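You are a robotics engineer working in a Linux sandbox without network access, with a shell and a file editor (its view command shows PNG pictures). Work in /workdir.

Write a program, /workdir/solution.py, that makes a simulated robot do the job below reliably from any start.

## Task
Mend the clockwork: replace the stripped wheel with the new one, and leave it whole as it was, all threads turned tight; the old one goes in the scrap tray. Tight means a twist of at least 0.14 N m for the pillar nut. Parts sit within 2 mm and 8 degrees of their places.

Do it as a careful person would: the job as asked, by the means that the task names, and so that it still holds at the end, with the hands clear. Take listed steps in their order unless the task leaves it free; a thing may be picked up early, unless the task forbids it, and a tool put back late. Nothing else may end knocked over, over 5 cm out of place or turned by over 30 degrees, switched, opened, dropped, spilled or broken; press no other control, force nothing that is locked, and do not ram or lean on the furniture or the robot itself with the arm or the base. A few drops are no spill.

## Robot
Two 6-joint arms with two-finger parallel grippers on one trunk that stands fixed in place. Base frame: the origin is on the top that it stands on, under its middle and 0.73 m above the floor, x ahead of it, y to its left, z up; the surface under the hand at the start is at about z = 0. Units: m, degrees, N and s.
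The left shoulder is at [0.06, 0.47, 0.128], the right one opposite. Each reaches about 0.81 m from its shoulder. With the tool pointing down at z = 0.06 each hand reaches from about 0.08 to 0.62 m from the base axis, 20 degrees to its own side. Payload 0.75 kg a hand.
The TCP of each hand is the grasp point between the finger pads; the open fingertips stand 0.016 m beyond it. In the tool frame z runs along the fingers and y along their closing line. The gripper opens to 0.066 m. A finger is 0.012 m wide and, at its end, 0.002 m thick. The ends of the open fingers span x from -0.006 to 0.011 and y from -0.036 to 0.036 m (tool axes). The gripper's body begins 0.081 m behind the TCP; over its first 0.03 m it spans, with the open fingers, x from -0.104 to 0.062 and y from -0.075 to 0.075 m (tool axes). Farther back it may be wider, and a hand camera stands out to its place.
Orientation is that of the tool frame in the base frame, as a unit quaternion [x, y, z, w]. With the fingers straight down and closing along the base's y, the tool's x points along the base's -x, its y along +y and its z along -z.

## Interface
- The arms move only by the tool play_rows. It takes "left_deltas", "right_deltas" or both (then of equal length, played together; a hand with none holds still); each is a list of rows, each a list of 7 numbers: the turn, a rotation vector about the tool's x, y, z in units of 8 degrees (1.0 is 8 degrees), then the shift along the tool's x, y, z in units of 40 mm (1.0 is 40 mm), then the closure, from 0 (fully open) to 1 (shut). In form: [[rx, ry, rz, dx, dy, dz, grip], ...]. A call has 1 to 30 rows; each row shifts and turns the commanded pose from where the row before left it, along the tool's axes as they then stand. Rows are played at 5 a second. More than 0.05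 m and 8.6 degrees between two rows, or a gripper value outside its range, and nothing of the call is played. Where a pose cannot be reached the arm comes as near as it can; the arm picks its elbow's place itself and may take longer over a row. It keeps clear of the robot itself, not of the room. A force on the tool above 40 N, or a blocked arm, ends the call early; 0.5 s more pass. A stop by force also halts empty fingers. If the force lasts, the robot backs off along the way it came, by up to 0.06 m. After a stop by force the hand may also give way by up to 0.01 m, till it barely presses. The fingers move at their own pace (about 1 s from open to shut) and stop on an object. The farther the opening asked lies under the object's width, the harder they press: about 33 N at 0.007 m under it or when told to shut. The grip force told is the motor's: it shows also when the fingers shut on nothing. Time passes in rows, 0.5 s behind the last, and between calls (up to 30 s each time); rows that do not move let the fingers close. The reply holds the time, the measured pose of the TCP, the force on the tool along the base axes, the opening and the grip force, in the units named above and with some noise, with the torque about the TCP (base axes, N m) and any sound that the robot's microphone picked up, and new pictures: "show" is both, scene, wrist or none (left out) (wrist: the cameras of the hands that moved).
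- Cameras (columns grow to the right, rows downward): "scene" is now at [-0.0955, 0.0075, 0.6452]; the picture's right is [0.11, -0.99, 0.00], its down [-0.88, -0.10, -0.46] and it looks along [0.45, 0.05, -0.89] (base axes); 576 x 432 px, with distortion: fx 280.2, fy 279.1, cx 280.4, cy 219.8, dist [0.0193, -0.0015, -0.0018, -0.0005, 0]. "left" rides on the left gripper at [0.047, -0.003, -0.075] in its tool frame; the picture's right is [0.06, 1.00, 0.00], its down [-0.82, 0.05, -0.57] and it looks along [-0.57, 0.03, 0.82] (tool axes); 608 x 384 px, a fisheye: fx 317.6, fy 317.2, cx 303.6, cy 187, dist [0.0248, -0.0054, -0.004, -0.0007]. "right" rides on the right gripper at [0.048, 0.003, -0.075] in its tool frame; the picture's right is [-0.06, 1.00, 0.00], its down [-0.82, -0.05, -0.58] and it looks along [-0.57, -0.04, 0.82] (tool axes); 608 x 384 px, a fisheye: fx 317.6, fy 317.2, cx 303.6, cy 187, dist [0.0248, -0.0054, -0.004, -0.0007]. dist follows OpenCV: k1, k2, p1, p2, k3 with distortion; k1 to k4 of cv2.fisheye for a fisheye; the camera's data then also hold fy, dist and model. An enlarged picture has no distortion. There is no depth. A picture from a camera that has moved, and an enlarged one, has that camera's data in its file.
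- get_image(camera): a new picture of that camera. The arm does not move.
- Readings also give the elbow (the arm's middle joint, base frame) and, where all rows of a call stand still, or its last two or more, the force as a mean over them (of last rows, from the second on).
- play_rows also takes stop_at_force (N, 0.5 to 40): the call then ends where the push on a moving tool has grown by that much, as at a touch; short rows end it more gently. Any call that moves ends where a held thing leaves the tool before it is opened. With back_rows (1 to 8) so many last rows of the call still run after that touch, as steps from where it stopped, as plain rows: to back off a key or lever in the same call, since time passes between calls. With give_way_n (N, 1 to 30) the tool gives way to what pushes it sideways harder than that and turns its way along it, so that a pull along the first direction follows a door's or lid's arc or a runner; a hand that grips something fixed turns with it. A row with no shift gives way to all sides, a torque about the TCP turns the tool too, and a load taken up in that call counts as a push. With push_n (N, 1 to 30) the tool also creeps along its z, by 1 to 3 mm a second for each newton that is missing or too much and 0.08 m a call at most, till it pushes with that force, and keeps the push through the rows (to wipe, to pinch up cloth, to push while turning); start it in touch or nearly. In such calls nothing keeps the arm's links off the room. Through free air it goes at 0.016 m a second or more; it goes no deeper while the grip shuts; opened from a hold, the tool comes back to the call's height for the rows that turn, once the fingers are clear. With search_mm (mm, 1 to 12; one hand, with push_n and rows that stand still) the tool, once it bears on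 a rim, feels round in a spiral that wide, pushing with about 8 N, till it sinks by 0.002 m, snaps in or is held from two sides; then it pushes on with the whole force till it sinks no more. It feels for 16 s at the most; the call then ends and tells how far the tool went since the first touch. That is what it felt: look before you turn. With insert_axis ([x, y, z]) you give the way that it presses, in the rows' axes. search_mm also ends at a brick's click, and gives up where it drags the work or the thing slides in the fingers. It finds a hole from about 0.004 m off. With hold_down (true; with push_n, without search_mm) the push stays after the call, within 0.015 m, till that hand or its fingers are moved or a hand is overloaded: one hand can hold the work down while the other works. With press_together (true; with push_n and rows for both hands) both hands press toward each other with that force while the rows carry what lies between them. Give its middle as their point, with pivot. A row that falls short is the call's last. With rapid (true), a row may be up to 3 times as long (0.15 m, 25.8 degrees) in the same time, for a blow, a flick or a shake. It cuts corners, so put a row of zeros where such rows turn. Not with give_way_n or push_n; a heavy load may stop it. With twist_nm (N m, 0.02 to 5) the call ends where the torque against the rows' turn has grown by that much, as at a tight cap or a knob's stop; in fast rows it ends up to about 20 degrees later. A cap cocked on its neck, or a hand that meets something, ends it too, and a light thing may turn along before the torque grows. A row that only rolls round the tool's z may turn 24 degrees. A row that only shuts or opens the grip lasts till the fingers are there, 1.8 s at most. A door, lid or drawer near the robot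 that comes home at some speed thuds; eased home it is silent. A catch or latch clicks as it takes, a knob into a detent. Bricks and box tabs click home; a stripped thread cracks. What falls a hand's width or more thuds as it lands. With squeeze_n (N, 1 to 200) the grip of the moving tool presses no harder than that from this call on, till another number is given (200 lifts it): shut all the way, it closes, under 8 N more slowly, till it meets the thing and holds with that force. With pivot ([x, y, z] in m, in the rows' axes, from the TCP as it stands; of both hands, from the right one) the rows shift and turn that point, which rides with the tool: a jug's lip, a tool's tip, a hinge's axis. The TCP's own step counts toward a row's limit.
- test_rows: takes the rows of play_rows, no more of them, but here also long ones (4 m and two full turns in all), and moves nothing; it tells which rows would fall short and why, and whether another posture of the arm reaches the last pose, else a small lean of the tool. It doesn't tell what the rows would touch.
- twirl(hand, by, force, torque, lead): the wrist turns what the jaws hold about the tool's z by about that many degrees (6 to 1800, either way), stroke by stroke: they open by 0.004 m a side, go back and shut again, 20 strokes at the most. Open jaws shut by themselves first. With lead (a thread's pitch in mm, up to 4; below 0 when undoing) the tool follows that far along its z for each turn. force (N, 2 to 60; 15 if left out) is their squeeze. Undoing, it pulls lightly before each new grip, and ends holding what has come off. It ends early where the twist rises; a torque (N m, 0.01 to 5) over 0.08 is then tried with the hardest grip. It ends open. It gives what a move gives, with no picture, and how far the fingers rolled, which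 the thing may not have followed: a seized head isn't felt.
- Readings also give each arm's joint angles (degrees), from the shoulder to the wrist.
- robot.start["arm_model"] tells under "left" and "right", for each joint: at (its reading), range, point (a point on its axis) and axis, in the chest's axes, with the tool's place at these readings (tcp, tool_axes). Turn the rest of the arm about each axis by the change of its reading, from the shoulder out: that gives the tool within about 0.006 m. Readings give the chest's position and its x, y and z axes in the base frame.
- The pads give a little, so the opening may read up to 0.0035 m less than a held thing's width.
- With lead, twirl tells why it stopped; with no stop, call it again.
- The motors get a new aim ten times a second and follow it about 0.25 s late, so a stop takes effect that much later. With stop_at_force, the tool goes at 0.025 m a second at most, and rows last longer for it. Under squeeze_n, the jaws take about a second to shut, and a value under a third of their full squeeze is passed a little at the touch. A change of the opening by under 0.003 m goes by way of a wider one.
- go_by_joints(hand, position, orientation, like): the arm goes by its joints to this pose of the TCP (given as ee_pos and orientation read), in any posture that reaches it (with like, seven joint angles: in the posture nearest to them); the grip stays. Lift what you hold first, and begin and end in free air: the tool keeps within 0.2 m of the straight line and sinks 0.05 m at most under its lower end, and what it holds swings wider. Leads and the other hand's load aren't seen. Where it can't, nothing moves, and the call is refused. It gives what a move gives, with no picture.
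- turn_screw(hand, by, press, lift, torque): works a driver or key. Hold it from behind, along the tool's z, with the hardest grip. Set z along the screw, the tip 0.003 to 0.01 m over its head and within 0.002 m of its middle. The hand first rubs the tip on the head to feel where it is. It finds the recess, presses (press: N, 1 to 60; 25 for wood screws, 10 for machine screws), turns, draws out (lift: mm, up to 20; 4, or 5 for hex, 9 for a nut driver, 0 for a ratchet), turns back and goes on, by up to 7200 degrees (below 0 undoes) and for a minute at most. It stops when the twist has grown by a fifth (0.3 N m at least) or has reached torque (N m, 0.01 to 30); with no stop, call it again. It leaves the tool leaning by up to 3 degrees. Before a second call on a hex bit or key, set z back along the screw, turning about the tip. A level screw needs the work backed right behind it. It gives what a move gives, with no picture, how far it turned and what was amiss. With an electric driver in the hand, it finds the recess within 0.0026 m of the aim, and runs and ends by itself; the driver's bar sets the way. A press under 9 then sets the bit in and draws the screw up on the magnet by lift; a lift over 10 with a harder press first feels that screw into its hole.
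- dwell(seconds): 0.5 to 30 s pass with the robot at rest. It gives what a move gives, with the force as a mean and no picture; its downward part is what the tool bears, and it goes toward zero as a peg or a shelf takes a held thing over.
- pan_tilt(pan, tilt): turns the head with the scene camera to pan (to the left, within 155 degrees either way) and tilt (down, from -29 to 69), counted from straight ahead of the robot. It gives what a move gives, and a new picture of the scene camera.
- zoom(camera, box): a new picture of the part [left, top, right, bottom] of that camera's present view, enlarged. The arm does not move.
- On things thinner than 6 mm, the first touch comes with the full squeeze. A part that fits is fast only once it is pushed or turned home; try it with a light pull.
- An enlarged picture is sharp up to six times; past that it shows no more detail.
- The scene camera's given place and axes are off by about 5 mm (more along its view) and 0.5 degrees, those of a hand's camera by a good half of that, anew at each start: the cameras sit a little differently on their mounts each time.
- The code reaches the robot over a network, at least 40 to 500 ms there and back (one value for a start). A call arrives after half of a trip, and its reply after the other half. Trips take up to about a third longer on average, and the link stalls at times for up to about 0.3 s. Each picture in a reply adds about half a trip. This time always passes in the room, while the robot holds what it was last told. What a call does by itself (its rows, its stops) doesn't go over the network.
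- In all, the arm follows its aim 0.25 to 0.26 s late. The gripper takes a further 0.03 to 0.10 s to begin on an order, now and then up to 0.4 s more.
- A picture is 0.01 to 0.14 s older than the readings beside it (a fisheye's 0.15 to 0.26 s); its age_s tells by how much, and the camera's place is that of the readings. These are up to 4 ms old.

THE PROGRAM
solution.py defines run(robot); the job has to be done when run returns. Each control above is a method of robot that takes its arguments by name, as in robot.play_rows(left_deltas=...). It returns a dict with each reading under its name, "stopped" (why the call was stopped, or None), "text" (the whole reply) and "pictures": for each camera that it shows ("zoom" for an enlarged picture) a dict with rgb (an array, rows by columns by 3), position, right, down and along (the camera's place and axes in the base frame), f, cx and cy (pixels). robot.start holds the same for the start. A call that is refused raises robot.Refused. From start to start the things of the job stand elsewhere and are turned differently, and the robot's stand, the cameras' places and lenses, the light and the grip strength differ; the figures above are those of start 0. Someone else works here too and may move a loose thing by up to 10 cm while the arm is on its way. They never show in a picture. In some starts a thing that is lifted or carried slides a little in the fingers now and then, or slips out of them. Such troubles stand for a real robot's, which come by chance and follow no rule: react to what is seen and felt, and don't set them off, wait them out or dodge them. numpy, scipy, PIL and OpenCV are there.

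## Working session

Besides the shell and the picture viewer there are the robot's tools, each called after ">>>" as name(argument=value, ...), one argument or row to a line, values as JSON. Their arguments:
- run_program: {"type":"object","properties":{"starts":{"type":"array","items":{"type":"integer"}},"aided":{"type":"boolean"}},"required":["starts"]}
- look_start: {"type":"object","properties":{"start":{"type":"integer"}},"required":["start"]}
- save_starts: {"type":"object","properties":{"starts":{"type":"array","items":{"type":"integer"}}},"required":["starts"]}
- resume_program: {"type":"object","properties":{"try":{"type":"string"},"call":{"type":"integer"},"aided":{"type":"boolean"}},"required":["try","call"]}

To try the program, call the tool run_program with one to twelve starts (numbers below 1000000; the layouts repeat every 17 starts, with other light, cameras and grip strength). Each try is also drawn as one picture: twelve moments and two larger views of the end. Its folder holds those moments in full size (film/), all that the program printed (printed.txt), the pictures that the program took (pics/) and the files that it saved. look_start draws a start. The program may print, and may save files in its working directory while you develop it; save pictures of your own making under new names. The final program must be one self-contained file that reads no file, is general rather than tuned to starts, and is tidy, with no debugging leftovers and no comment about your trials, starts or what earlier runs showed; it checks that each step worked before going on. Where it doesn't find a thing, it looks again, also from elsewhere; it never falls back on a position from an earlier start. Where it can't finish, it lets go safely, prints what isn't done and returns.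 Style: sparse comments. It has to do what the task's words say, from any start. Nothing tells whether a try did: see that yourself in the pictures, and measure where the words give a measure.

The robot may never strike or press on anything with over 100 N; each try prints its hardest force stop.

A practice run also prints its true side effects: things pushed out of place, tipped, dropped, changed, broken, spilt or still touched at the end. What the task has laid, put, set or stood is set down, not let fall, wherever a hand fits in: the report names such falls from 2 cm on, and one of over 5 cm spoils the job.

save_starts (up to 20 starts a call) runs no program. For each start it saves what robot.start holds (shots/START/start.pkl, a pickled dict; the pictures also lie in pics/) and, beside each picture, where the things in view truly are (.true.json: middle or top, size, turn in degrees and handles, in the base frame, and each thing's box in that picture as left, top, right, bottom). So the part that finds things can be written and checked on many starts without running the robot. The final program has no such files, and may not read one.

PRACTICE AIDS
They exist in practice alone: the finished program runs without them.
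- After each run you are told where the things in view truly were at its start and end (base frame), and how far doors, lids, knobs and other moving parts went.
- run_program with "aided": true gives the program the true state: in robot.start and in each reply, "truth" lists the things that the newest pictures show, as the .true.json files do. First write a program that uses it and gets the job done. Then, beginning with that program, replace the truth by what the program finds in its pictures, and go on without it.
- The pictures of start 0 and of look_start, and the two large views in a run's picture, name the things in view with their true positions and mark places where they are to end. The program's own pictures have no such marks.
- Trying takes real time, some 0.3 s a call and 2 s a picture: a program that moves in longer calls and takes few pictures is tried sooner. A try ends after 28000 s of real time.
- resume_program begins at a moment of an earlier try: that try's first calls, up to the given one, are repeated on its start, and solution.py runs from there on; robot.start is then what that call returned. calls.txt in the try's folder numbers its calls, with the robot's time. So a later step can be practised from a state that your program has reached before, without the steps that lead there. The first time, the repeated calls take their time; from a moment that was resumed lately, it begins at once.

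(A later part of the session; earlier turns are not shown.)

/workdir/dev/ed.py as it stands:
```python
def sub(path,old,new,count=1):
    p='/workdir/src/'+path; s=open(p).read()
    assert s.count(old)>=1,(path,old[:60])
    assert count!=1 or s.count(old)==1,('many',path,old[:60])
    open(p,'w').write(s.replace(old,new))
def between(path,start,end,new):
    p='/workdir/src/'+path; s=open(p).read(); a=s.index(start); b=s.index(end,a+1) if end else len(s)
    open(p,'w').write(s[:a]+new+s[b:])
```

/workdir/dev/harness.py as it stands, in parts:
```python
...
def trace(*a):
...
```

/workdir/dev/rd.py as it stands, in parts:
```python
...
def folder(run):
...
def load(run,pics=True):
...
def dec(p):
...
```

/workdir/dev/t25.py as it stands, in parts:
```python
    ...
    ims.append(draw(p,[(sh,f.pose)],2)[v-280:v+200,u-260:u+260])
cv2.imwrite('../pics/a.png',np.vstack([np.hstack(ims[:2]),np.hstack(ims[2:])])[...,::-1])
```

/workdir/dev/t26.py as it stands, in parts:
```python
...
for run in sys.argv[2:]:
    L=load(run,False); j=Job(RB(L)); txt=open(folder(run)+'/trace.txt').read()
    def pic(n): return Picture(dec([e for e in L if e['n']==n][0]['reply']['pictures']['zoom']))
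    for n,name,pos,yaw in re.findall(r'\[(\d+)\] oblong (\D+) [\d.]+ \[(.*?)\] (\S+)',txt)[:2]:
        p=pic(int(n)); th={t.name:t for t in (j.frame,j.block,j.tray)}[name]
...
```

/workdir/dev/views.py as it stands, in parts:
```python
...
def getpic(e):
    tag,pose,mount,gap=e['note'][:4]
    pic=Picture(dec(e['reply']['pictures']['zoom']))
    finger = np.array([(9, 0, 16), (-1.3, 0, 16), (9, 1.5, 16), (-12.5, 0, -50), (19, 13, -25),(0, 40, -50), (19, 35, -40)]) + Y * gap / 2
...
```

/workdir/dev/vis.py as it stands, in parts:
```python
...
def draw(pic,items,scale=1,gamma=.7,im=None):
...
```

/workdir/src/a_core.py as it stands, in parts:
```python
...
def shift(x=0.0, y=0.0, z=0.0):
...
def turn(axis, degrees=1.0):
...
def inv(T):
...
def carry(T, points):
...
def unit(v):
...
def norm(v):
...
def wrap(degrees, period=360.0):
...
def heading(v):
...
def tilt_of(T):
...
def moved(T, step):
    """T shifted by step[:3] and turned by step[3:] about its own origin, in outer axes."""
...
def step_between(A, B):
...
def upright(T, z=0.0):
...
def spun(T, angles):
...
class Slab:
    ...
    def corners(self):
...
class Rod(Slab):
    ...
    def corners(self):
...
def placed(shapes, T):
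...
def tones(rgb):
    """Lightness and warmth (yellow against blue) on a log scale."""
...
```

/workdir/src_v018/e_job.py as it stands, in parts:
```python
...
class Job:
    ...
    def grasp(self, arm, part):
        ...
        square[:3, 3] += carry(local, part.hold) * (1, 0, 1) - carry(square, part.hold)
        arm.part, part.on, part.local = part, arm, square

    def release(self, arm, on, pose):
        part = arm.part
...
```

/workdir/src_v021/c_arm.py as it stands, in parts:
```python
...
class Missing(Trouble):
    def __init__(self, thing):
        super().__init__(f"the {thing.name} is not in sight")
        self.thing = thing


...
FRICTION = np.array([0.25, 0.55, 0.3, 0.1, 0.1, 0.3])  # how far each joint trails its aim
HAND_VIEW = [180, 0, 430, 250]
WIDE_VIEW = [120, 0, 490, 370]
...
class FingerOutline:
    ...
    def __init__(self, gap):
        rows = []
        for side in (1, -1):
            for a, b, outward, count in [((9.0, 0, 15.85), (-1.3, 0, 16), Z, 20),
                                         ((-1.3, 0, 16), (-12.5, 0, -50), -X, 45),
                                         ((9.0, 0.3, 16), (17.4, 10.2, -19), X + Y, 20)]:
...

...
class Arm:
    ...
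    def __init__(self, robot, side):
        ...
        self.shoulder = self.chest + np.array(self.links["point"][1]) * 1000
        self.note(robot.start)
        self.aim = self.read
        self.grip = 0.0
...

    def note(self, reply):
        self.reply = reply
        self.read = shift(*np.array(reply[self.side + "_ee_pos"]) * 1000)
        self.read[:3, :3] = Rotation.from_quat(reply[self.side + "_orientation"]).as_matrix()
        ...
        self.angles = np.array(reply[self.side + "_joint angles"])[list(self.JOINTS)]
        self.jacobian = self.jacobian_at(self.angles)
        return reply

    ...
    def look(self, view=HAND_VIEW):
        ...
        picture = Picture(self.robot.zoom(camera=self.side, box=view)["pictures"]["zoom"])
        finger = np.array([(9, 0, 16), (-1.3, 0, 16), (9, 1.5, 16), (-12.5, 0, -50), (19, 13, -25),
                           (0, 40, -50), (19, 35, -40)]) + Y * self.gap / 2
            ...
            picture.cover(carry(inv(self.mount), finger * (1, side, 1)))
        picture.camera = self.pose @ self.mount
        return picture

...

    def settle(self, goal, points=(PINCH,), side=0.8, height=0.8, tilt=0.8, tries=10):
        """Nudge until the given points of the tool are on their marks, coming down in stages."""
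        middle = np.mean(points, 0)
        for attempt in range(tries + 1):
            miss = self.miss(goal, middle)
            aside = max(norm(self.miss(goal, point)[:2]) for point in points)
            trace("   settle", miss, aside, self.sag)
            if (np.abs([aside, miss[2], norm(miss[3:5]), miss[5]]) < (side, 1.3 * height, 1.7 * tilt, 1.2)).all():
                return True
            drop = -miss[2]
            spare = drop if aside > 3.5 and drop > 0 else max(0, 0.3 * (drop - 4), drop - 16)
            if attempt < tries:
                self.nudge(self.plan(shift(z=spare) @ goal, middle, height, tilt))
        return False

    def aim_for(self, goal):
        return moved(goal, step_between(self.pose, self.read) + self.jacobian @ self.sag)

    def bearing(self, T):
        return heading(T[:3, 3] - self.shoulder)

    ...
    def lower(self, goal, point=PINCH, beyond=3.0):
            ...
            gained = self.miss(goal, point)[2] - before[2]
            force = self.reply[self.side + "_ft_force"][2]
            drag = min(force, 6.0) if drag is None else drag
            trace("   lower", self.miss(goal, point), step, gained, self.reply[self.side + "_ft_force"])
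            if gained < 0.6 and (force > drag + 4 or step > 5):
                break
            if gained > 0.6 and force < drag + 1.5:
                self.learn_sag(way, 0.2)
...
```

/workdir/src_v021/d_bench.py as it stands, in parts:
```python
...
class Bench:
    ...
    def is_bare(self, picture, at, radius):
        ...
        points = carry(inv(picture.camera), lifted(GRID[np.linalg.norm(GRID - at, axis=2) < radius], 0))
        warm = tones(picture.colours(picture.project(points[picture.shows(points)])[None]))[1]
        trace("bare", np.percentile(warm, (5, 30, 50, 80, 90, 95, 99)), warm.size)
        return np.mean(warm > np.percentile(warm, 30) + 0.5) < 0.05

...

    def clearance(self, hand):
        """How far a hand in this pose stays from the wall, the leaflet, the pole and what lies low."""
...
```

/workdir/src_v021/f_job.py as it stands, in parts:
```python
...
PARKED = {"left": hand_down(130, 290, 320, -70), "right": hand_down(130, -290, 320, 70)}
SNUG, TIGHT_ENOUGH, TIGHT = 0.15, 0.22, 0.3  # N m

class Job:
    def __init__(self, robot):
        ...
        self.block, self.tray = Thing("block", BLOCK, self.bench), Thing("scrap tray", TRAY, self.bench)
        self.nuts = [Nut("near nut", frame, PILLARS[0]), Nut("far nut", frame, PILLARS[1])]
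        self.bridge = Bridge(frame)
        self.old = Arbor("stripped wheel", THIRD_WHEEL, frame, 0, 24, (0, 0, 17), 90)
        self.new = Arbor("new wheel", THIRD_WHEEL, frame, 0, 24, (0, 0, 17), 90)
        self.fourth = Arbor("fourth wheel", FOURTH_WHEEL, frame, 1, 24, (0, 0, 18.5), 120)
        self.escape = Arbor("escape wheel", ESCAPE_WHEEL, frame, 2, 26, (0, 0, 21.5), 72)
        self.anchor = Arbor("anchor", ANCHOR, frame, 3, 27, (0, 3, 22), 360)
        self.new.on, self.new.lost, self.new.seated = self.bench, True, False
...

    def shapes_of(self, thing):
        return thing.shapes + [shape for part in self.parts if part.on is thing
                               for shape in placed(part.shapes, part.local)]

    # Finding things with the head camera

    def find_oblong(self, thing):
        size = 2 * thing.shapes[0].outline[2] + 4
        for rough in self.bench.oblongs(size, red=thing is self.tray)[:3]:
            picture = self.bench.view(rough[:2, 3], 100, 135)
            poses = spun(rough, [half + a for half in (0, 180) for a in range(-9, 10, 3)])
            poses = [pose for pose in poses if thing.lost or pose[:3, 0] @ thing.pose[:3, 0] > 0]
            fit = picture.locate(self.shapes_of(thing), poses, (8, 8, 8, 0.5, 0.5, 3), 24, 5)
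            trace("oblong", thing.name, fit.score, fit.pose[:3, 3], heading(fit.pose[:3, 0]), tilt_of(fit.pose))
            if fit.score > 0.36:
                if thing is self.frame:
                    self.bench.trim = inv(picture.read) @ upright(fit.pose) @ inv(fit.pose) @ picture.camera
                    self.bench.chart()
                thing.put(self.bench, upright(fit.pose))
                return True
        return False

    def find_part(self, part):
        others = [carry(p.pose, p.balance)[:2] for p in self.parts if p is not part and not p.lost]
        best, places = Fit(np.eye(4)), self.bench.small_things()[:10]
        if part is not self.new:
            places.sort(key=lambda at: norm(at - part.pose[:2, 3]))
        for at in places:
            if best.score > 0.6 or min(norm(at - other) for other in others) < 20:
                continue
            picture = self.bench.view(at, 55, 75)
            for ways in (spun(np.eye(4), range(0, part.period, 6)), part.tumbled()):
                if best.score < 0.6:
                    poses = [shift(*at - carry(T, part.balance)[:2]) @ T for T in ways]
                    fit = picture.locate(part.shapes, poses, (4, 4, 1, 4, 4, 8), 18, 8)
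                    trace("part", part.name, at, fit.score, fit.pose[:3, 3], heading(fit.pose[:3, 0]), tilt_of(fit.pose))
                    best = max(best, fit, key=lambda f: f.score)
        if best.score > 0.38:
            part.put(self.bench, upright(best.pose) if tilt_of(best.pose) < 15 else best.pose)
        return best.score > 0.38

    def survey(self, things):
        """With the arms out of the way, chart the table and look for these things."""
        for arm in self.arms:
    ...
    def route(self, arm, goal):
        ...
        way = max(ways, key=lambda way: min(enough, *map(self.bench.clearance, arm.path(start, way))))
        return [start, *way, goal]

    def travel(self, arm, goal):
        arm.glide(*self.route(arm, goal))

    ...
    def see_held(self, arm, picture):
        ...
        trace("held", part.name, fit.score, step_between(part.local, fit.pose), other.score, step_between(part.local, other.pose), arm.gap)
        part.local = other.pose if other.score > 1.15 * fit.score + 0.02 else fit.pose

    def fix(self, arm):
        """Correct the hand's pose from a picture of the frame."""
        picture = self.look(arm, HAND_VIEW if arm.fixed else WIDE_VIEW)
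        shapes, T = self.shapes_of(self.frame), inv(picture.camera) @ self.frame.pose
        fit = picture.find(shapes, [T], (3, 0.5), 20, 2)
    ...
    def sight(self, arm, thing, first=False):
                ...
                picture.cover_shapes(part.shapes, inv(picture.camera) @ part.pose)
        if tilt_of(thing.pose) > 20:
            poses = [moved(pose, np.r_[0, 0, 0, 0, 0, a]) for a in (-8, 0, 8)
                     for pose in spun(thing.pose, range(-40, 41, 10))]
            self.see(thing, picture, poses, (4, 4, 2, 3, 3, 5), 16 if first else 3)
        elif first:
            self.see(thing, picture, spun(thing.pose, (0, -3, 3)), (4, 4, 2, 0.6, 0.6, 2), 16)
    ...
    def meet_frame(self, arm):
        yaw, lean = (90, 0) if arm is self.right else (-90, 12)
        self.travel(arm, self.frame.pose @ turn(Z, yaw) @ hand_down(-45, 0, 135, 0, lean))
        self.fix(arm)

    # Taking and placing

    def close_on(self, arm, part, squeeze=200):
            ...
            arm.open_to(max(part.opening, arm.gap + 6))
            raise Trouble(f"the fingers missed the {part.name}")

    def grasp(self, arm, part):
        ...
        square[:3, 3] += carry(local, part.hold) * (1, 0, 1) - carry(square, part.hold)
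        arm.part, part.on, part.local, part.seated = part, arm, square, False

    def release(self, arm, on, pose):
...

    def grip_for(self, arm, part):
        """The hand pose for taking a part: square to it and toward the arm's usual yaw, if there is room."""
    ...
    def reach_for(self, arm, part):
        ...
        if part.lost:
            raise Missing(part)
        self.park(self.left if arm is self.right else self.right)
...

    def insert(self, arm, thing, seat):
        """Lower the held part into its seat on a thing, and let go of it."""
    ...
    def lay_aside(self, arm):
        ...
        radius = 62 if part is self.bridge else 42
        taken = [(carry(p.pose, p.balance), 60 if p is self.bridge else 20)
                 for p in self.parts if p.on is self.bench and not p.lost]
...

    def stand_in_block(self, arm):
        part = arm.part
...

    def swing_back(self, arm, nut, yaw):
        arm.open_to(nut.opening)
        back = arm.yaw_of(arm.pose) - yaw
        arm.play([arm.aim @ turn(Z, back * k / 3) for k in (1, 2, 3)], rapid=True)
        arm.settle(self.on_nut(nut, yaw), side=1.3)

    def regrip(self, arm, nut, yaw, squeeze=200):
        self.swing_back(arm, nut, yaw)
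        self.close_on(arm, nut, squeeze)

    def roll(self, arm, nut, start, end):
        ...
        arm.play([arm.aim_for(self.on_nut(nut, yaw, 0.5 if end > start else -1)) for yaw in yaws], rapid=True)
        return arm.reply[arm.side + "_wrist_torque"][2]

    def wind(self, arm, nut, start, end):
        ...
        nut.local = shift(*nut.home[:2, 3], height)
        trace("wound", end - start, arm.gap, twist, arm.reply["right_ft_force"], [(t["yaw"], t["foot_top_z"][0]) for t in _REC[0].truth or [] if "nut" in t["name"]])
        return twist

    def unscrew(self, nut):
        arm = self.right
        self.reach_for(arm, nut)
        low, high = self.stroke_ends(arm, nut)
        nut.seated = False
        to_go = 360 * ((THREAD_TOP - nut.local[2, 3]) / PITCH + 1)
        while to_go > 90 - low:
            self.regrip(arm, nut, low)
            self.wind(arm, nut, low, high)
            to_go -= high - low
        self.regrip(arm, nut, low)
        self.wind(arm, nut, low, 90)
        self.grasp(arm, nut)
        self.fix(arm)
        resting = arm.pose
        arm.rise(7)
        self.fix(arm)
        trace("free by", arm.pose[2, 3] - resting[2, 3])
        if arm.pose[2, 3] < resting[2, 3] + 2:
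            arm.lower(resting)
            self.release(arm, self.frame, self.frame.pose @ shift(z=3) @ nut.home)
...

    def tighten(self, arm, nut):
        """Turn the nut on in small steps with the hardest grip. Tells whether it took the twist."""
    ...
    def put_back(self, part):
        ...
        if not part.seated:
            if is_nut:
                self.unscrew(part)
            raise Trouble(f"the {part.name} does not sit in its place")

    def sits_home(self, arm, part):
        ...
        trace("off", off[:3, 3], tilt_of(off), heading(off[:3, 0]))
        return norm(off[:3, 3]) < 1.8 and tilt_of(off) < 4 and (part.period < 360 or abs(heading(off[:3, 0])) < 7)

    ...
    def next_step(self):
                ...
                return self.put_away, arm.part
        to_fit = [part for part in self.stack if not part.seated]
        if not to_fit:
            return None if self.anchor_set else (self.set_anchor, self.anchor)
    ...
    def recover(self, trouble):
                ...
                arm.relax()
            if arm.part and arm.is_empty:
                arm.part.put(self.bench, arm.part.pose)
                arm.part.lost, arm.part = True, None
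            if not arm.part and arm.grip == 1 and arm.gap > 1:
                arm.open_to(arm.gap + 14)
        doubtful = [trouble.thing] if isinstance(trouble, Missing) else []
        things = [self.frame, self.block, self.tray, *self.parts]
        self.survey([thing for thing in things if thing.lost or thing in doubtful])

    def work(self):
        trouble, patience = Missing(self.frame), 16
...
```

```bash
cd /workdir/dev; python3 - <<'E'
from ed import *
# ---- arm
sub('c_arm.py','''HAND_VIEW = [''','''FINGER = np.array([[(-1.3, 0, 16), (9, 0, 16), (9, 1.5, 16), (-1.3, 1, 16)],
                   [(-12.5, 0, -50), (19, 13, -25), (19, 35, -40), (0, 40, -50)]])  # its end and its root
WRIST, ARM_LENGTH = -200 * Z, 596.0
HAND_VIEW = [''')
between('c_arm.py','        finger = np.array([(9','        picture.camera = self.pose','''        for side in (1, -1):
            picture.cover(carry(inv(self.mount), (FINGER.reshape(-1, 3) + Y * self.gap / 2) * (1, side, 1)))
''')
sub('c_arm.py','''        self.jacobian = self.jacobian_at(self.angles)
''','''        self.push, self.twist = reply[self.side + "_ft_force"][2], reply[self.side + "_wrist_torque"][2]
        self.jacobian = self.jacobian_at(self.angles)
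''')
between('c_arm.py','    def settle(','    def aim_for','''    def settle(self, goal, points=(PINCH,), side=0.8, height=0.8, tilt=0.8, tries=10):
        """Nudge until the given points of the tool are on their marks, coming down in stages."""
        middle, sag = np.mean(points, 0), self.sag
        for attempt in range(tries + 1):
            miss = self.miss(goal, middle)
            aside, drop = max(norm(self.miss(goal, point)[:2]) for point in points), -miss[2]
            trace("   settle", miss, aside, self.sag, self.push)
            if (np.abs([aside, drop, norm(miss[3:5]), miss[5]]) < (side, 1.3 * height, 1.7 * tilt, 1.2)).all():
                return
            spare = drop if aside > 3.5 and drop > 0 else max(0, 0.3 * (drop - 4), drop - 16)
            if attempt < tries:
                self.nudge(self.plan(shift(z=spare) @ goal, middle, height, tilt))
            if self.push > 11:
                break
        if self.push > 11 or aside > side + 3:
            self.sag = sag
            raise Trouble(f"something is in the way of the {self.side} hand")

''')
sub('c_arm.py','''    def bearing(self''','''    def drawn_in(self, goal):
        """The goal, moved toward the shoulder if it lies beyond the arm's length."""
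        out = carry(self.aim_for(goal), WRIST) - self.shoulder
        beyond = norm(out[:2]) - np.sqrt(max(ARM_LENGTH ** 2 - out[2] ** 2, 0))
        return shift(*-unit(out[:2]) * np.clip(beyond, 0, 30)) @ goal

    def bearing(self''')
sub('c_arm.py','''            force = self.reply[self.side + "_ft_force"][2]
            drag = min(force, 6.0)''','''            drag = min(self.push, 6.0)''')
sub('c_arm.py','(force > drag + 4','(self.push > drag + 4')
sub('c_arm.py','and force < drag','and self.push < drag')
sub('c_arm.py','self.reply[self.side + "_ft_force"])','self.push)')
sub('c_arm.py','        self.reply = reply\n','')
# ---- bench
sub('d_bench.py','''        warm = tones(picture.colours(picture.project(points[picture.shows(points)])[None]))[1]
''','''        if not picture.shows(points).any():
            return False
        warm = tones(picture.colours(picture.project(points[picture.shows(points)])[None]))[1]
''')
sub('d_bench.py','''    def clearance(self''','''    def relief(self, things, part):
        """How high the things stand over each cell. Unknown things away from the part count as low."""
        unknown = ~self.bare & (np.linalg.norm(GRID - part.at[:2], axis=2) > part.radius + 6)
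        relief = unknown * np.float32(8)
        tops = [carry(thing.pose, shape.corners()[1]) for thing in things for shape in thing.shapes if shape.solid]
        for top in sorted(tops, key=lambda top: top[:, 2].max()):
            cv2.fillPoly(relief, [np.int32(cell_of(top)[::-1]).T.copy()], top[:, 2].max())
        return relief

    def clearance(self''')
# ---- job
F='f_job.py'
for a in ('(0, 0, 17), ','(0, 0, 18.5), ','(0, 0, 21.5), ','(0, 3, 22), '): sub(F,a,'',0)
between(F,'    def shapes_of','    # Finding things','''    def shapes_of(self, thing):
        return thing.shapes + [shape for part in self.parts if part.on is thing
                               for shape in placed(part.shapes, part.local)]

    def others(self, part):
        return [thing for thing in self.fixtures + self.parts if thing is not part and not thing.lost]

    def fixture_under(self, part):
        return next((thing for thing in self.fixtures if thing.is_under(part.at)), None)

    def hunt(self, part, picture, near, reach):
        known = [shape for thing in self.others(part) for shape in placed(thing.shapes, thing.pose)]
        for other in self.parts:
            if other is not part and other.on is self.bench and not other.lost and not other.astray:
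                picture.cover_shapes(other.shapes, inv(picture.camera) @ other.pose)
        fit = picture.hunt(part, near, reach, known)
        trace("hunt", part.name, np.array(near), fit.score, carry(fit.pose, part.middle), tilt_of(fit.pose), heading(fit.pose[:3, 2]))
        return fit

''')
sub(F,'''        self.nuts = [''','''        self.fixtures = [self.frame, self.block, self.tray]
        self.nuts = [''')
between(F,'    def find_part','    def survey','''    def find_part(self, part):
        places = [(np.r_[at, 12], 36) for at in self.bench.small_things()[:10]]
        last_seen = self.block if part is self.new and not part.astray and not self.block.lost else part
        if last_seen is part:
            places += [(carry(thing.pose, (0, 0, 40 if thing is self.frame else 20)), thing.corners.max() + 15)
                       for thing in self.fixtures if not thing.lost]
        best, eye = Fit(np.eye(4)), None
        for at, reach in sorted(places, key=lambda place: norm((place[0] - last_seen.pose[:3, 3])[:2]) - place[1]):
            picture = self.bench.view(at[:2], 0.55 * reach + part.radius, reach + part.radius / 2)
            best, eye = max(best, self.hunt(part, picture, at, reach), key=lambda f: f.score), picture.camera[:3, 3]
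            if best.score > SURE:
                break
        if best.score < LIKELY:
            return False
        part.put(self.bench, best.pose)
        part.astray = tilt_of(part.pose) > 15 or self.fixture_under(part) is not None
        if not self.fixture_under(part):
            part.put(self.bench, part.grounded(part.pose, part.at - eye))
        return True

''')
sub(F,'''        return [start, *way, goal]

    def travel(self, arm, goal):
        arm.glide(*self.route(arm, goal))''','''        return [*map(arm.drawn_in, [start, *way]), goal]

    def travel(self, arm, goal):
        arm.glide(*self.route(arm, arm.drawn_in(goal)))''')
sub(F,'''        part.local = other.pose if other.score > 1.15 * fit.score + 0.02 else fit.pose
''','''        part.local = other.pose if other.score > 1.15 * fit.score + 0.02 else fit.pose
        if max(fit.score, other.score) < 0.3:
            fit = self.hunt(part, picture, part.at, part.radius)
            if fit.score > LIKELY:
                part.put(arm, fit.pose)
''')
sub(F,'''        if tilt_of(thing.pose) > 20:
            poses = [moved(pose, np.r_[0, 0, 0, 0, 0, a]) for a in (-8, 0, 8)
                     for pose in spun(thing.pose, range(-40, 41, 10))]
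            self.see(thing, picture, poses, (4, 4, 2, 3, 3, 5), 16 if first else 3)
''','''        if thing.astray:
            self.see(thing, picture, spun(thing.pose, (0, -5, 5)), (3, 2), 12 if first else 3)
''')
sub(F,'''    # Taking and placing
''','''    def inspect(self, arm, part):
        """Look from above at how a stray part lies."""
        hands = [pinch_at(np.r_[part.at[:2], TRAVEL_HEIGHT + 4], arm.usual_yaw + yaw)
                 for yaw in np.roll([0, 70, -70, 130, -130], -len(part.failed_grips))]
        hand = hands[self.easiest(arm, hands)]
        arm.open_to(FULL_GAP)
        self.travel(arm, hand)
        fit = self.hunt(part, self.look(arm), part.at, 25)
        if fit.score < LIKELY:
            part.failed_grips.append(hand)
            raise Missing(part)
        part.put(self.bench, fit.pose)

    # Taking and placing
''')
sub('c_arm.py','''        self.note(robot.start)
''','''        self.usual_yaw = 90 if side == "right" else -90
        self.note(robot.start)
''')
sub(F,'''        yaw, lean = (90, 0) if arm is self.right else (-90, 12)
        self.travel(arm, self.frame.pose @ turn(Z, yaw) @ hand_down(-45, 0, 135, 0, lean))''','''        lean = 0 if arm is self.right else 12
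        self.travel(arm, self.frame.pose @ turn(Z, arm.usual_yaw) @ hand_down(-45, 0, 135, 0, lean))''')
sub(F,'''raise Trouble(f"the fingers missed the {part.name}")''','raise Missing(part)')
sub('c_arm.py','is not in sight','is not where it should be')
between(F,'    def grip_for','    def insert(','''    def crowding(self, part, hand, relief):
        """How deep the fingers would go into what lies round a part."""
        finger = np.concatenate([FINGER[0] + share * (FINGER[1] - FINGER[0]) for share in np.linspace(0, 0.9, 14)])
        points = carry(hand, np.concatenate([(finger + Y * gap / 2) * (1, side, 1) for side in (1, -1)
                                             for gap in np.linspace(part.width, part.opening + 2, 4)]))
        return max(0, (relief[cell_of(points)] - points[:, 2]).max())

    def grip_for(self, arm, part):
        """The hand pose for taking a part: square to it and toward the arm's usual yaw, if there is room."""
        options = [[cost + (180 - tilt_of(hand)) / 10 + abs(wrap(arm.yaw_of(hand) - arm.usual_yaw)) / 60, hand]
                   for cost, hand in part.grips() if tilt_of(hand) > 130]
        if part.astray:
            relief = self.bench.relief(self.others(part), part)
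            for option in options:
                option[0] += 1.5 * self.crowding(part, option[1], relief)
                option[0] += sum(5 * (norm(step_between(option[1], hand)[3:]) < 20) for hand in part.failed_grips)
        hands = [hand for _, hand in sorted(options, key=lambda option: option[0])]
        return hands[self.easiest(arm, hands)]

    def reach_for(self, arm, part):
        """Bring the open fingers round a part."""
        if part.lost:
            raise Missing(part)
        self.park(self.left if arm is self.right else self.right)
        if not arm.fixed:
            self.meet_frame(arm)
        if part.astray:
            self.inspect(arm, part)
        landmark = part if part.on is self.bench else part.on
        back = 48 if isinstance(part, Arbor) else 36

        def followed(hand):
            return min((other for _, other in part.grips()), key=lambda other: norm(step_between(hand, other)))

        hand = self.grip_for(arm, part)
        part.failed_grips += [hand] * part.astray
        arm.open_to(max(part.opening, 34))
        self.travel(arm, hand @ shift(z=-back))
        self.sight(arm, landmark, first=True)
        arm.settle(followed(hand) @ shift(z=22 - back), side=2, height=2)
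        picture = self.sight(arm, landmark)
        hand = followed(hand)
        if isinstance(part, Arbor) and landmark is not part:
            self.see_standing(part, picture)
            hand = shift(*carry(part.pose, part.hold) - carry(hand, PINCH)) @ hand
        arm.open_to(part.opening)
        if part.astray or part is self.bridge and part.on is self.bench:
            arm.settle(shift(z=6) @ hand, side=1.0, height=1.5, tilt=0.5)
            arm.lower(hand, beyond=3 if part is self.bridge else -1)
            arm.relax()
        else:
            arm.settle(hand, side=0.9)

    def lift_out(self, arm, part):
        """Grasp a part and raise it a little, seeing to it that the thing under it stays behind."""
        under = self.fixture_under(part)
        if under not in (self.frame, self.block):
            return self.grasp(arm, part)
        in_hand, standing = inv(arm.pose) @ part.pose, isinstance(part, Arbor) and not part.astray
        self.sight(arm, under, first=part.astray)
        if part.astray:
            part.put(self.bench, arm.pose @ in_hand)
        self.grasp(arm, part)
        if standing and tilt_of(part.pose) > 3.5:
            trace("straighten", tilt_of(part.pose))
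            straight = upright(part.pose, part.pose[2, 3] + 1) @ inv(part.local)
            arm.nudge(arm.plan(straight, part.local[:3, 3], 0.5, 0.5), free=False)
        place, resting = under.local, inv(under.pose) @ arm.pose
        arm.rise(7)
        try:
            self.sight(arm, under)
            trace("free by", (inv(under.pose) @ arm.pose)[2, 3] - resting[2, 3])
            if (inv(under.pose) @ arm.pose)[2, 3] > resting[2, 3] + 2:
                return
        except Missing:
            pass
        under.local = place
        arm.lower(under.pose @ resting, beyond=6)
        self.release(arm, under, under.pose @ resting @ part.local)
        raise Trouble(f"the {part.name} does not come free")

    def take(self, part):
        """Pick a part up, with the other hand if the usual one cannot get to it."""
        arm, other = self.arms[::-1] if part is self.old else self.arms
        try:
            self.reach_for(arm, part)
        except OutOfReach:
            arm = other
            self.reach_for(arm, part)
        self.lift_out(arm, part)
        arm.rise(14)
        arm.rise(18)
        self.look(arm)

''')
sub(F,'''        arm.part, part.on, part.local, part.seated = part, arm, square, False
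''','''        arm.part, part.on, part.local = part, arm, square
        part.seated, part.astray, part.failed_grips = False, False, []
''')
between(F,'        taken = [(carry','    def stand_in_block','''        taken = [(p.at, p.radius + 6) for p in self.parts if p.on is self.bench and not p.lost]
        spots = self.bench.free_spots(radius, taken)
        spots = spots[np.abs(np.linalg.norm(spots - arm.shoulder[:2], axis=1) - 370) < 150]
        best = carry(self.frame.pose, (40, 130 if part is self.old else -130, 0))[:2]
        spots = spots[np.argsort(np.linalg.norm(spots - best, axis=1))]
        level = hand_down(0, 0, 0, arm.usual_yaw, np.clip(part.lean, -32, 42)) @ part.local
        if part.period == 360 and tilt_of(level) < 15:
            level = turn(Z, -heading(level[:3, 0])) @ level
        ways = [part.grounded(turn(Z, a) @ level) for a in (0, -60, 60, -110, 110, 180)]
        poses = [shift(*at - carry(T, part.middle)[:2]) @ T for at in spots[:400:3] for T in ways]
        pose = poses[self.easiest(arm, [pose @ inv(part.local) for pose in poses])]
        self.travel(arm, pose @ inv(part.local) @ shift(z=-50))
        if not self.bench.is_bare(self.look(arm, WIDE_VIEW), carry(pose, part.middle)[:2], radius - 14):
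            raise Trouble("something lies on the spot")
        may_tip = abs(part.lean) > 12 or isinstance(part, Arbor)
        self.set_down(arm, pose, self.bench)
        if may_tip:
            part.lost = part.astray = True
            self.survey([part])
        else:
            self.sight(arm, part, first=True)

''')
sub(F,'carry(T, part.balance)','carry(T, part.middle)')
between(F,'    def swing_back','    def regrip','''    def swing_back(self, arm, nut, yaw):
        """Turn the open fingers about a nut, above the pivots that stand out of the bridge."""
        arm.open_to(nut.opening)
        if carry(arm.pose, PINCH)[2] < THREAD_TOP + 1:
            arm.rise(5)
        back = arm.yaw_of(arm.pose) - yaw
        arm.play([arm.aim @ turn(Z, back * k / 3) for k in (1, 2, 3)], rapid=True)
        arm.settle(self.on_nut(nut, yaw), side=1.3)

''')
sub(F,'return arm.reply[arm.side + "_wrist_torque"][2]','return arm.twist')
sub(F,'arm.reply["right_ft_force"], [','arm.push, carry(arm.pose, PINCH)[2], [')
between(F,'    def unscrew','    def tighten','''    def unscrew(self, nut):
        """Each new grip settles on the knurl, so the strokes are whole eighths of a turn."""
        arm = self.right
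        self.reach_for(arm, nut)
        low, high = self.stroke_ends(arm, nut)
        nut.seated = False
        to_go, full = max(12, round(8 * (THREAD_TOP - nut.local[2, 3]) / PITCH) + 4), max(1, (high - low) // 45)
        while to_go:
            stroke = to_go % full or full
            self.regrip(arm, nut, low)
            height = arm.read[2, 3]
            self.wind(arm, nut, low, low + 45 * stroke)
            to_go, risen = to_go - stroke, arm.read[2, 3] - height
            if to_go < 10 and risen > 2.5:
                nut.local = shift(z=risen) @ nut.local
                break
        self.lift_out(arm, nut)
        arm.rise(12)

''')
sub(F,'''            if is_nut:
                self.unscrew(part)''','''            if is_nut:
                part.local = part.home
                self.unscrew(part)''')
sub(F,'''        return norm(off[:3, 3]) < 1.8 and tilt_of(off) < 4''','''        return norm(off[:3, 3]) < 2.6 and tilt_of(off) < 4''')
sub(F,'''        to_fit = [part for part in self.stack if not part.seated]
''','''        covers = [part for part in (self.bridge, *self.nuts) if part.on is self.frame]
        for part in reversed(self.parts):
            if part.lost or part.astray:
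                buried = part.lost or len(part.failed_grips) > 1 and self.fixture_under(part) is self.frame
                return (self.take_off, covers[-1]) if buried and covers else (self.take, part)
        to_fit = [part for part in self.stack if not part.seated]
''')
between(F,'            if arm.part and arm.is_empty:','    def work','''            if arm.part and arm.is_empty:
                arm.part.put(self.bench, arm.part.pose)
                arm.part.lost, arm.part.astray, arm.part = True, True, None
            if not arm.part and arm.grip == 1 and arm.gap > 1:
                arm.open_to(arm.gap + 14)
        missed = trouble.thing if isinstance(trouble, Missing) and not trouble.thing.seated else None
        self.survey(self.fixtures + [part for part in self.parts if part.lost or part is missed])

''')
sub(F,'''SNUG, TIGHT_ENOUGH''','''LIKELY, SURE = 0.45, 0.62  # how well a part's edges must match
SNUG, TIGHT_ENOUGH''')
E
python3 t26.py 3.5 21:28 21:31 > /tmp/a.txt & python3 t26.py 2.2 21:28 21:31 > /tmp/b.txt; wait; cat /tmp/a.txt /tmp/b.txt
```

```text
21:28 false frame near n 0.61 (0s) bridge 0.43 (1s) new wh 0.31 (1s) escape 0.32 (1s) anchor 0.52 (2s)
   true near nut 0.61 [ 73. 118.  -4.] 82
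   true far nut 0.61 [ 39. 192.  -4.] 82
   true bridge 0.35 [-33.  -8. -45.] 126
21:28 false block near n 0.53 (0s) bridge 0.34 (1s) new wh 0.58 (1s) escape 0.33 (1s) anchor 0.48 (2s)
   blob 170.28 291.53 0.42 [163. 270.  21.] 123
   blob   82.31 -253.86 0.61 [  82. -242.    3.] 38
   blob 137.15 -35.75 0.29 [118. -27.   1.] 73
   blob 137.15 167.75 0.23 [117. 160.   1.] 74
   blob   38. -155. 0.37 [  37. -185.   13.] 89
   blob  198. -218. 0.39 [ 195. -245.    6.] 119
21:31 false frame near n 0.67 (0s) bridge 0.39 (1s) new wh 0.43 (1s) escape 0.45 (1s) anchor 0.54 (3s)
   true near nut 0.67 [79. 82. 21.] 91
   true far nut 0.67 [ 44. 156.  21.] 91
   true bridge 0.34 [ 92. 129.  11.] 97
21:31 false block near n 0.47 (0s) bridge 0.54 (1s) new wh 0.38 (1s) escape 0.37 (1s) anchor 0.37 (2s)
   blob 180.6  166.77 0.37 [139. 180.  10.] 70
   blob   43.85 -201.85 0.82 [  40. -199.    3.] 0
21:28 false frame near n 0.55 (0s) bridge 0.38 (1s) new wh 0.29 (1s) escape 0.30 (1s) anchor 0.51 (2s)
   true near nut 0.55 [ 73. 118.  -4.] 82
   true far nut 0.55 [ 39. 192.  -4.] 82
   true bridge 0.29 [-33.  57. -44.] 124
21:28 false block near n 0.51 (0s) bridge 0.32 (1s) new wh 0.55 (1s) escape 0.32 (1s) anchor 0.45 (2s)
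   blob 170.28 291.53 0.39 [160. 278.  19.] 123
   blob   82.31 -253.86 0.57 [  82. -242.    3.] 38
   blob 137.15 -35.75 0.27 [118. -27.   1.] 73
   blob 137.15 167.75 0.21 [117. 160.   1.] 74
   blob   38. -155. 0.38 [  24. -164.    4.] 89
   blob  198. -218. 0.38 [ 195. -245.    6.] 119
21:31 false frame near n 0.60 (0s) bridge 0.35 (1s) new wh 0.42 (1s) escape 0.41 (1s) anchor 0.51 (3s)
   true near nut 0.6 [114.  82.  -1.] 92
   true far nut 0.6 [ 79. 156.  -1.] 92
   true bridge 0.3 [-33.  69. -46.] 126
21:31 false block near n 0.44 (0s) bridge 0.53 (1s) new wh 0.31 (1s) escape 0.36 (1s) anchor 0.34 (3s)
   blob 180.6  166.77 0.34 [139. 180.  10.] 70
   blob   43.85 -201.85 0.8 [  40. -199.    3.] 0
```

```bash
cd /workdir/dev; cat > t27.py <<'E'
from views import *
from vis import draw
import re,time,a_core,sys
class RB: 
    def __init__(s,L): s.start=L[0]['reply']
ims=[]
for run in ('21:28','21:31'):
    L=load(run,False); j=Job(RB(L)); txt=open(folder(run)+'/trace.txt').read()
    def pic(n): return Picture(dec([e for e in L if e['n']==n][0]['reply']['pictures']['zoom']))
    row=[]
    for n,name,pos,yaw in re.findall(r'\[(\d+)\] oblong (\D+) [\d.]+ \[(.*?)\] (\S+)',txt)[:2]:
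        p=pic(int(n)); th={t.name:t for t in (j.frame,j.block,j.tray)}[name]
        T=p.locate(j.shapes_of(th),[shift(*map(float,pos.split()))@turn(Z,float(yaw))],(8,8,8,.5,.5,3),10).pose
        K=placed(j.shapes_of(th),T)
        row.append(draw(p,[(part.shapes,inv(p.camera)@p.hunt(part,carry(T,(0,0,35)),130,K).pose) for part in (j.nuts[0],j.bridge,j.new,j.anchor)]))
        if th is j.frame: row.append(np.dstack([p.edge_maps(K,2).max(0)]*3))
    ims.append(np.hstack(row))
cv2.imwrite('../pics/a.png',np.vstack(ims)[...,::-1])
E
python3 t27.py
```

```text
(no output)
```

View /workdir/pics/a.png

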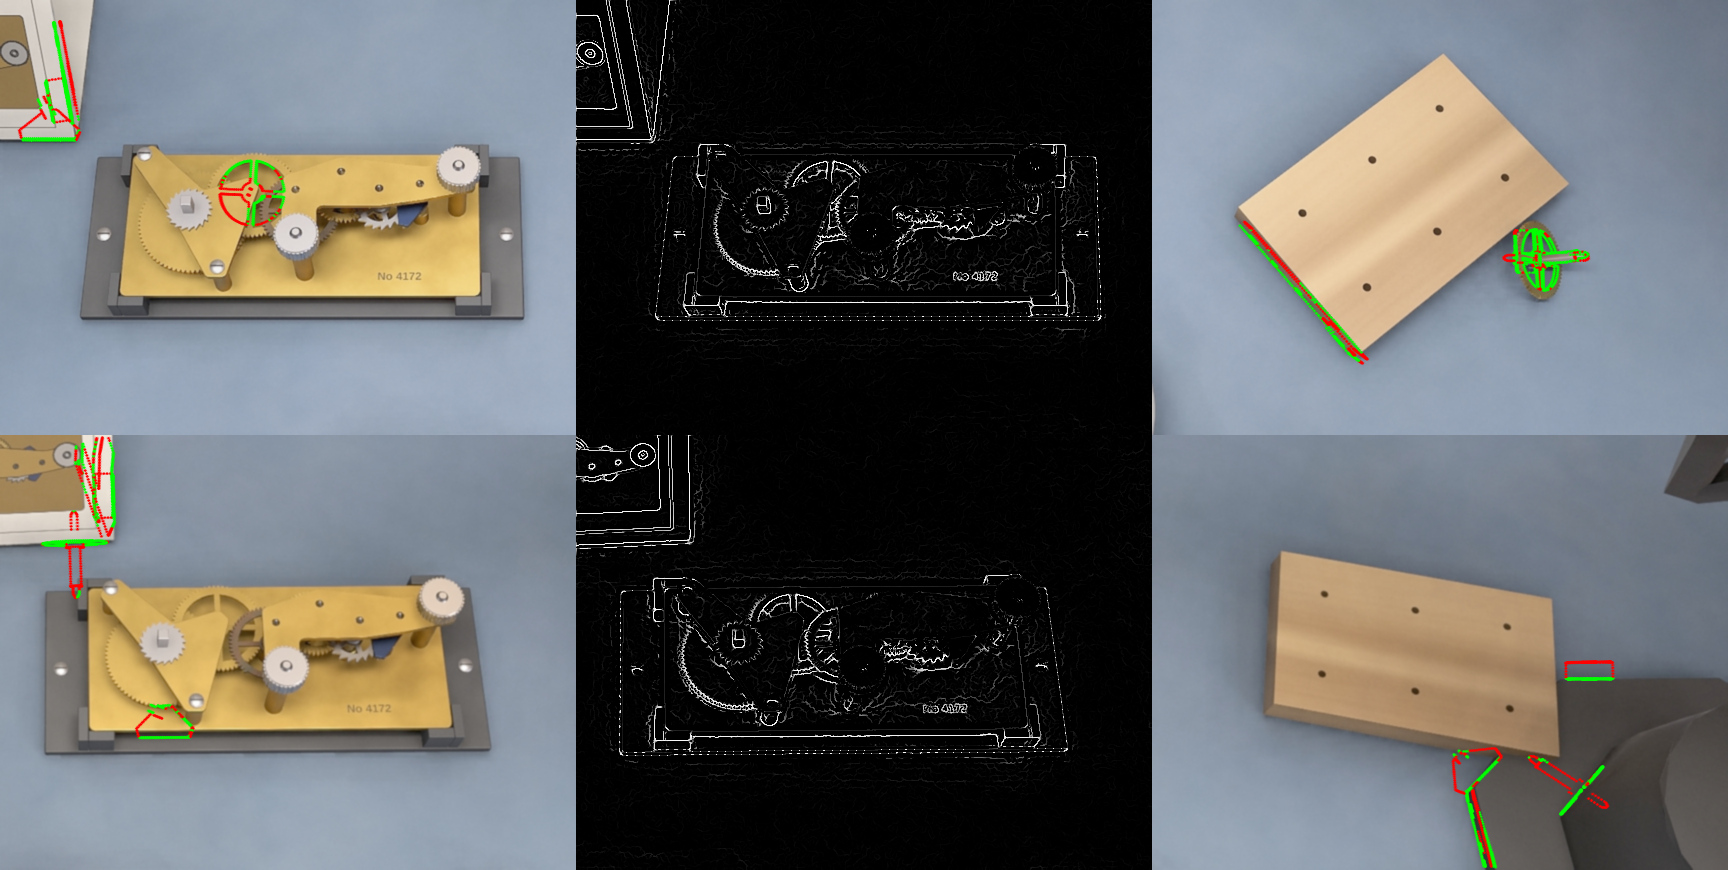

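```bash
cd /workdir/dev; cat > t28.py <<'E'
from views import *
ims=[]
for run in ['21:28','21:31','21:36']:
    L=load(run,False); ks=[i for i,e in enumerate(L) if e['name']=='pan_tilt' and e['args']=={'pan':0,'tilt':66}]
    R=[]
    for k in (ks[0],ks[1] if run!='21:31' else ks[-1]):
        pic=Picture(dec(L[k+1]['reply']['pictures']['zoom'])); print(pic.read[:3,2:].T.ravel().round(4),pic.f,pic.size)
        R.append(pic.colours(pic.project(carry(inv(pic.camera), np.dstack([GRID, 0 * GRID[..., 0]])))))
    d=np.log((R[1]+14)/(R[0]+14)); m=np.median(d,(0,1)); d=np.linalg.norm(d-m,axis=2); print(m,np.percentile(d,(50,80,90)))
    ims.append(np.vstack([x[::-1,::-1][20:290] for x in (R[1].astype('uint8'),np.dstack([np.clip(d*1000,0,255)]*3).astype('uint8'))]))
cv2.imwrite('../pics/a.png',np.hstack(ims)[...,::-1])
E
python3 t28.py
```

```text
[  0.408   0.     -0.913 -99.      0.1   641.8  ] 344.1 [576 435]
[  0.408   0.     -0.913 -99.      0.1   641.8  ] 344.1 [576 435]
[0. 0. 0.] [0.011 0.019 0.026]
[  0.408   0.     -0.913 -99.1     0.    641.7  ] 344.2 [576 435]
[  0.408   0.     -0.913 -99.1     0.    641.7  ] 344.2 [576 435]
[0.001 0.001 0.001] [0.013 0.031 0.05 ]
[  0.406   0.001  -0.914 -99.2     0.1   641.7  ] 345.0 [576 435]
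[  0.406   0.001  -0.914 -99.2     0.1   641.7  ] 345.0 [576 435]
[0. 0. 0.] [0.02  0.038 0.056]
```

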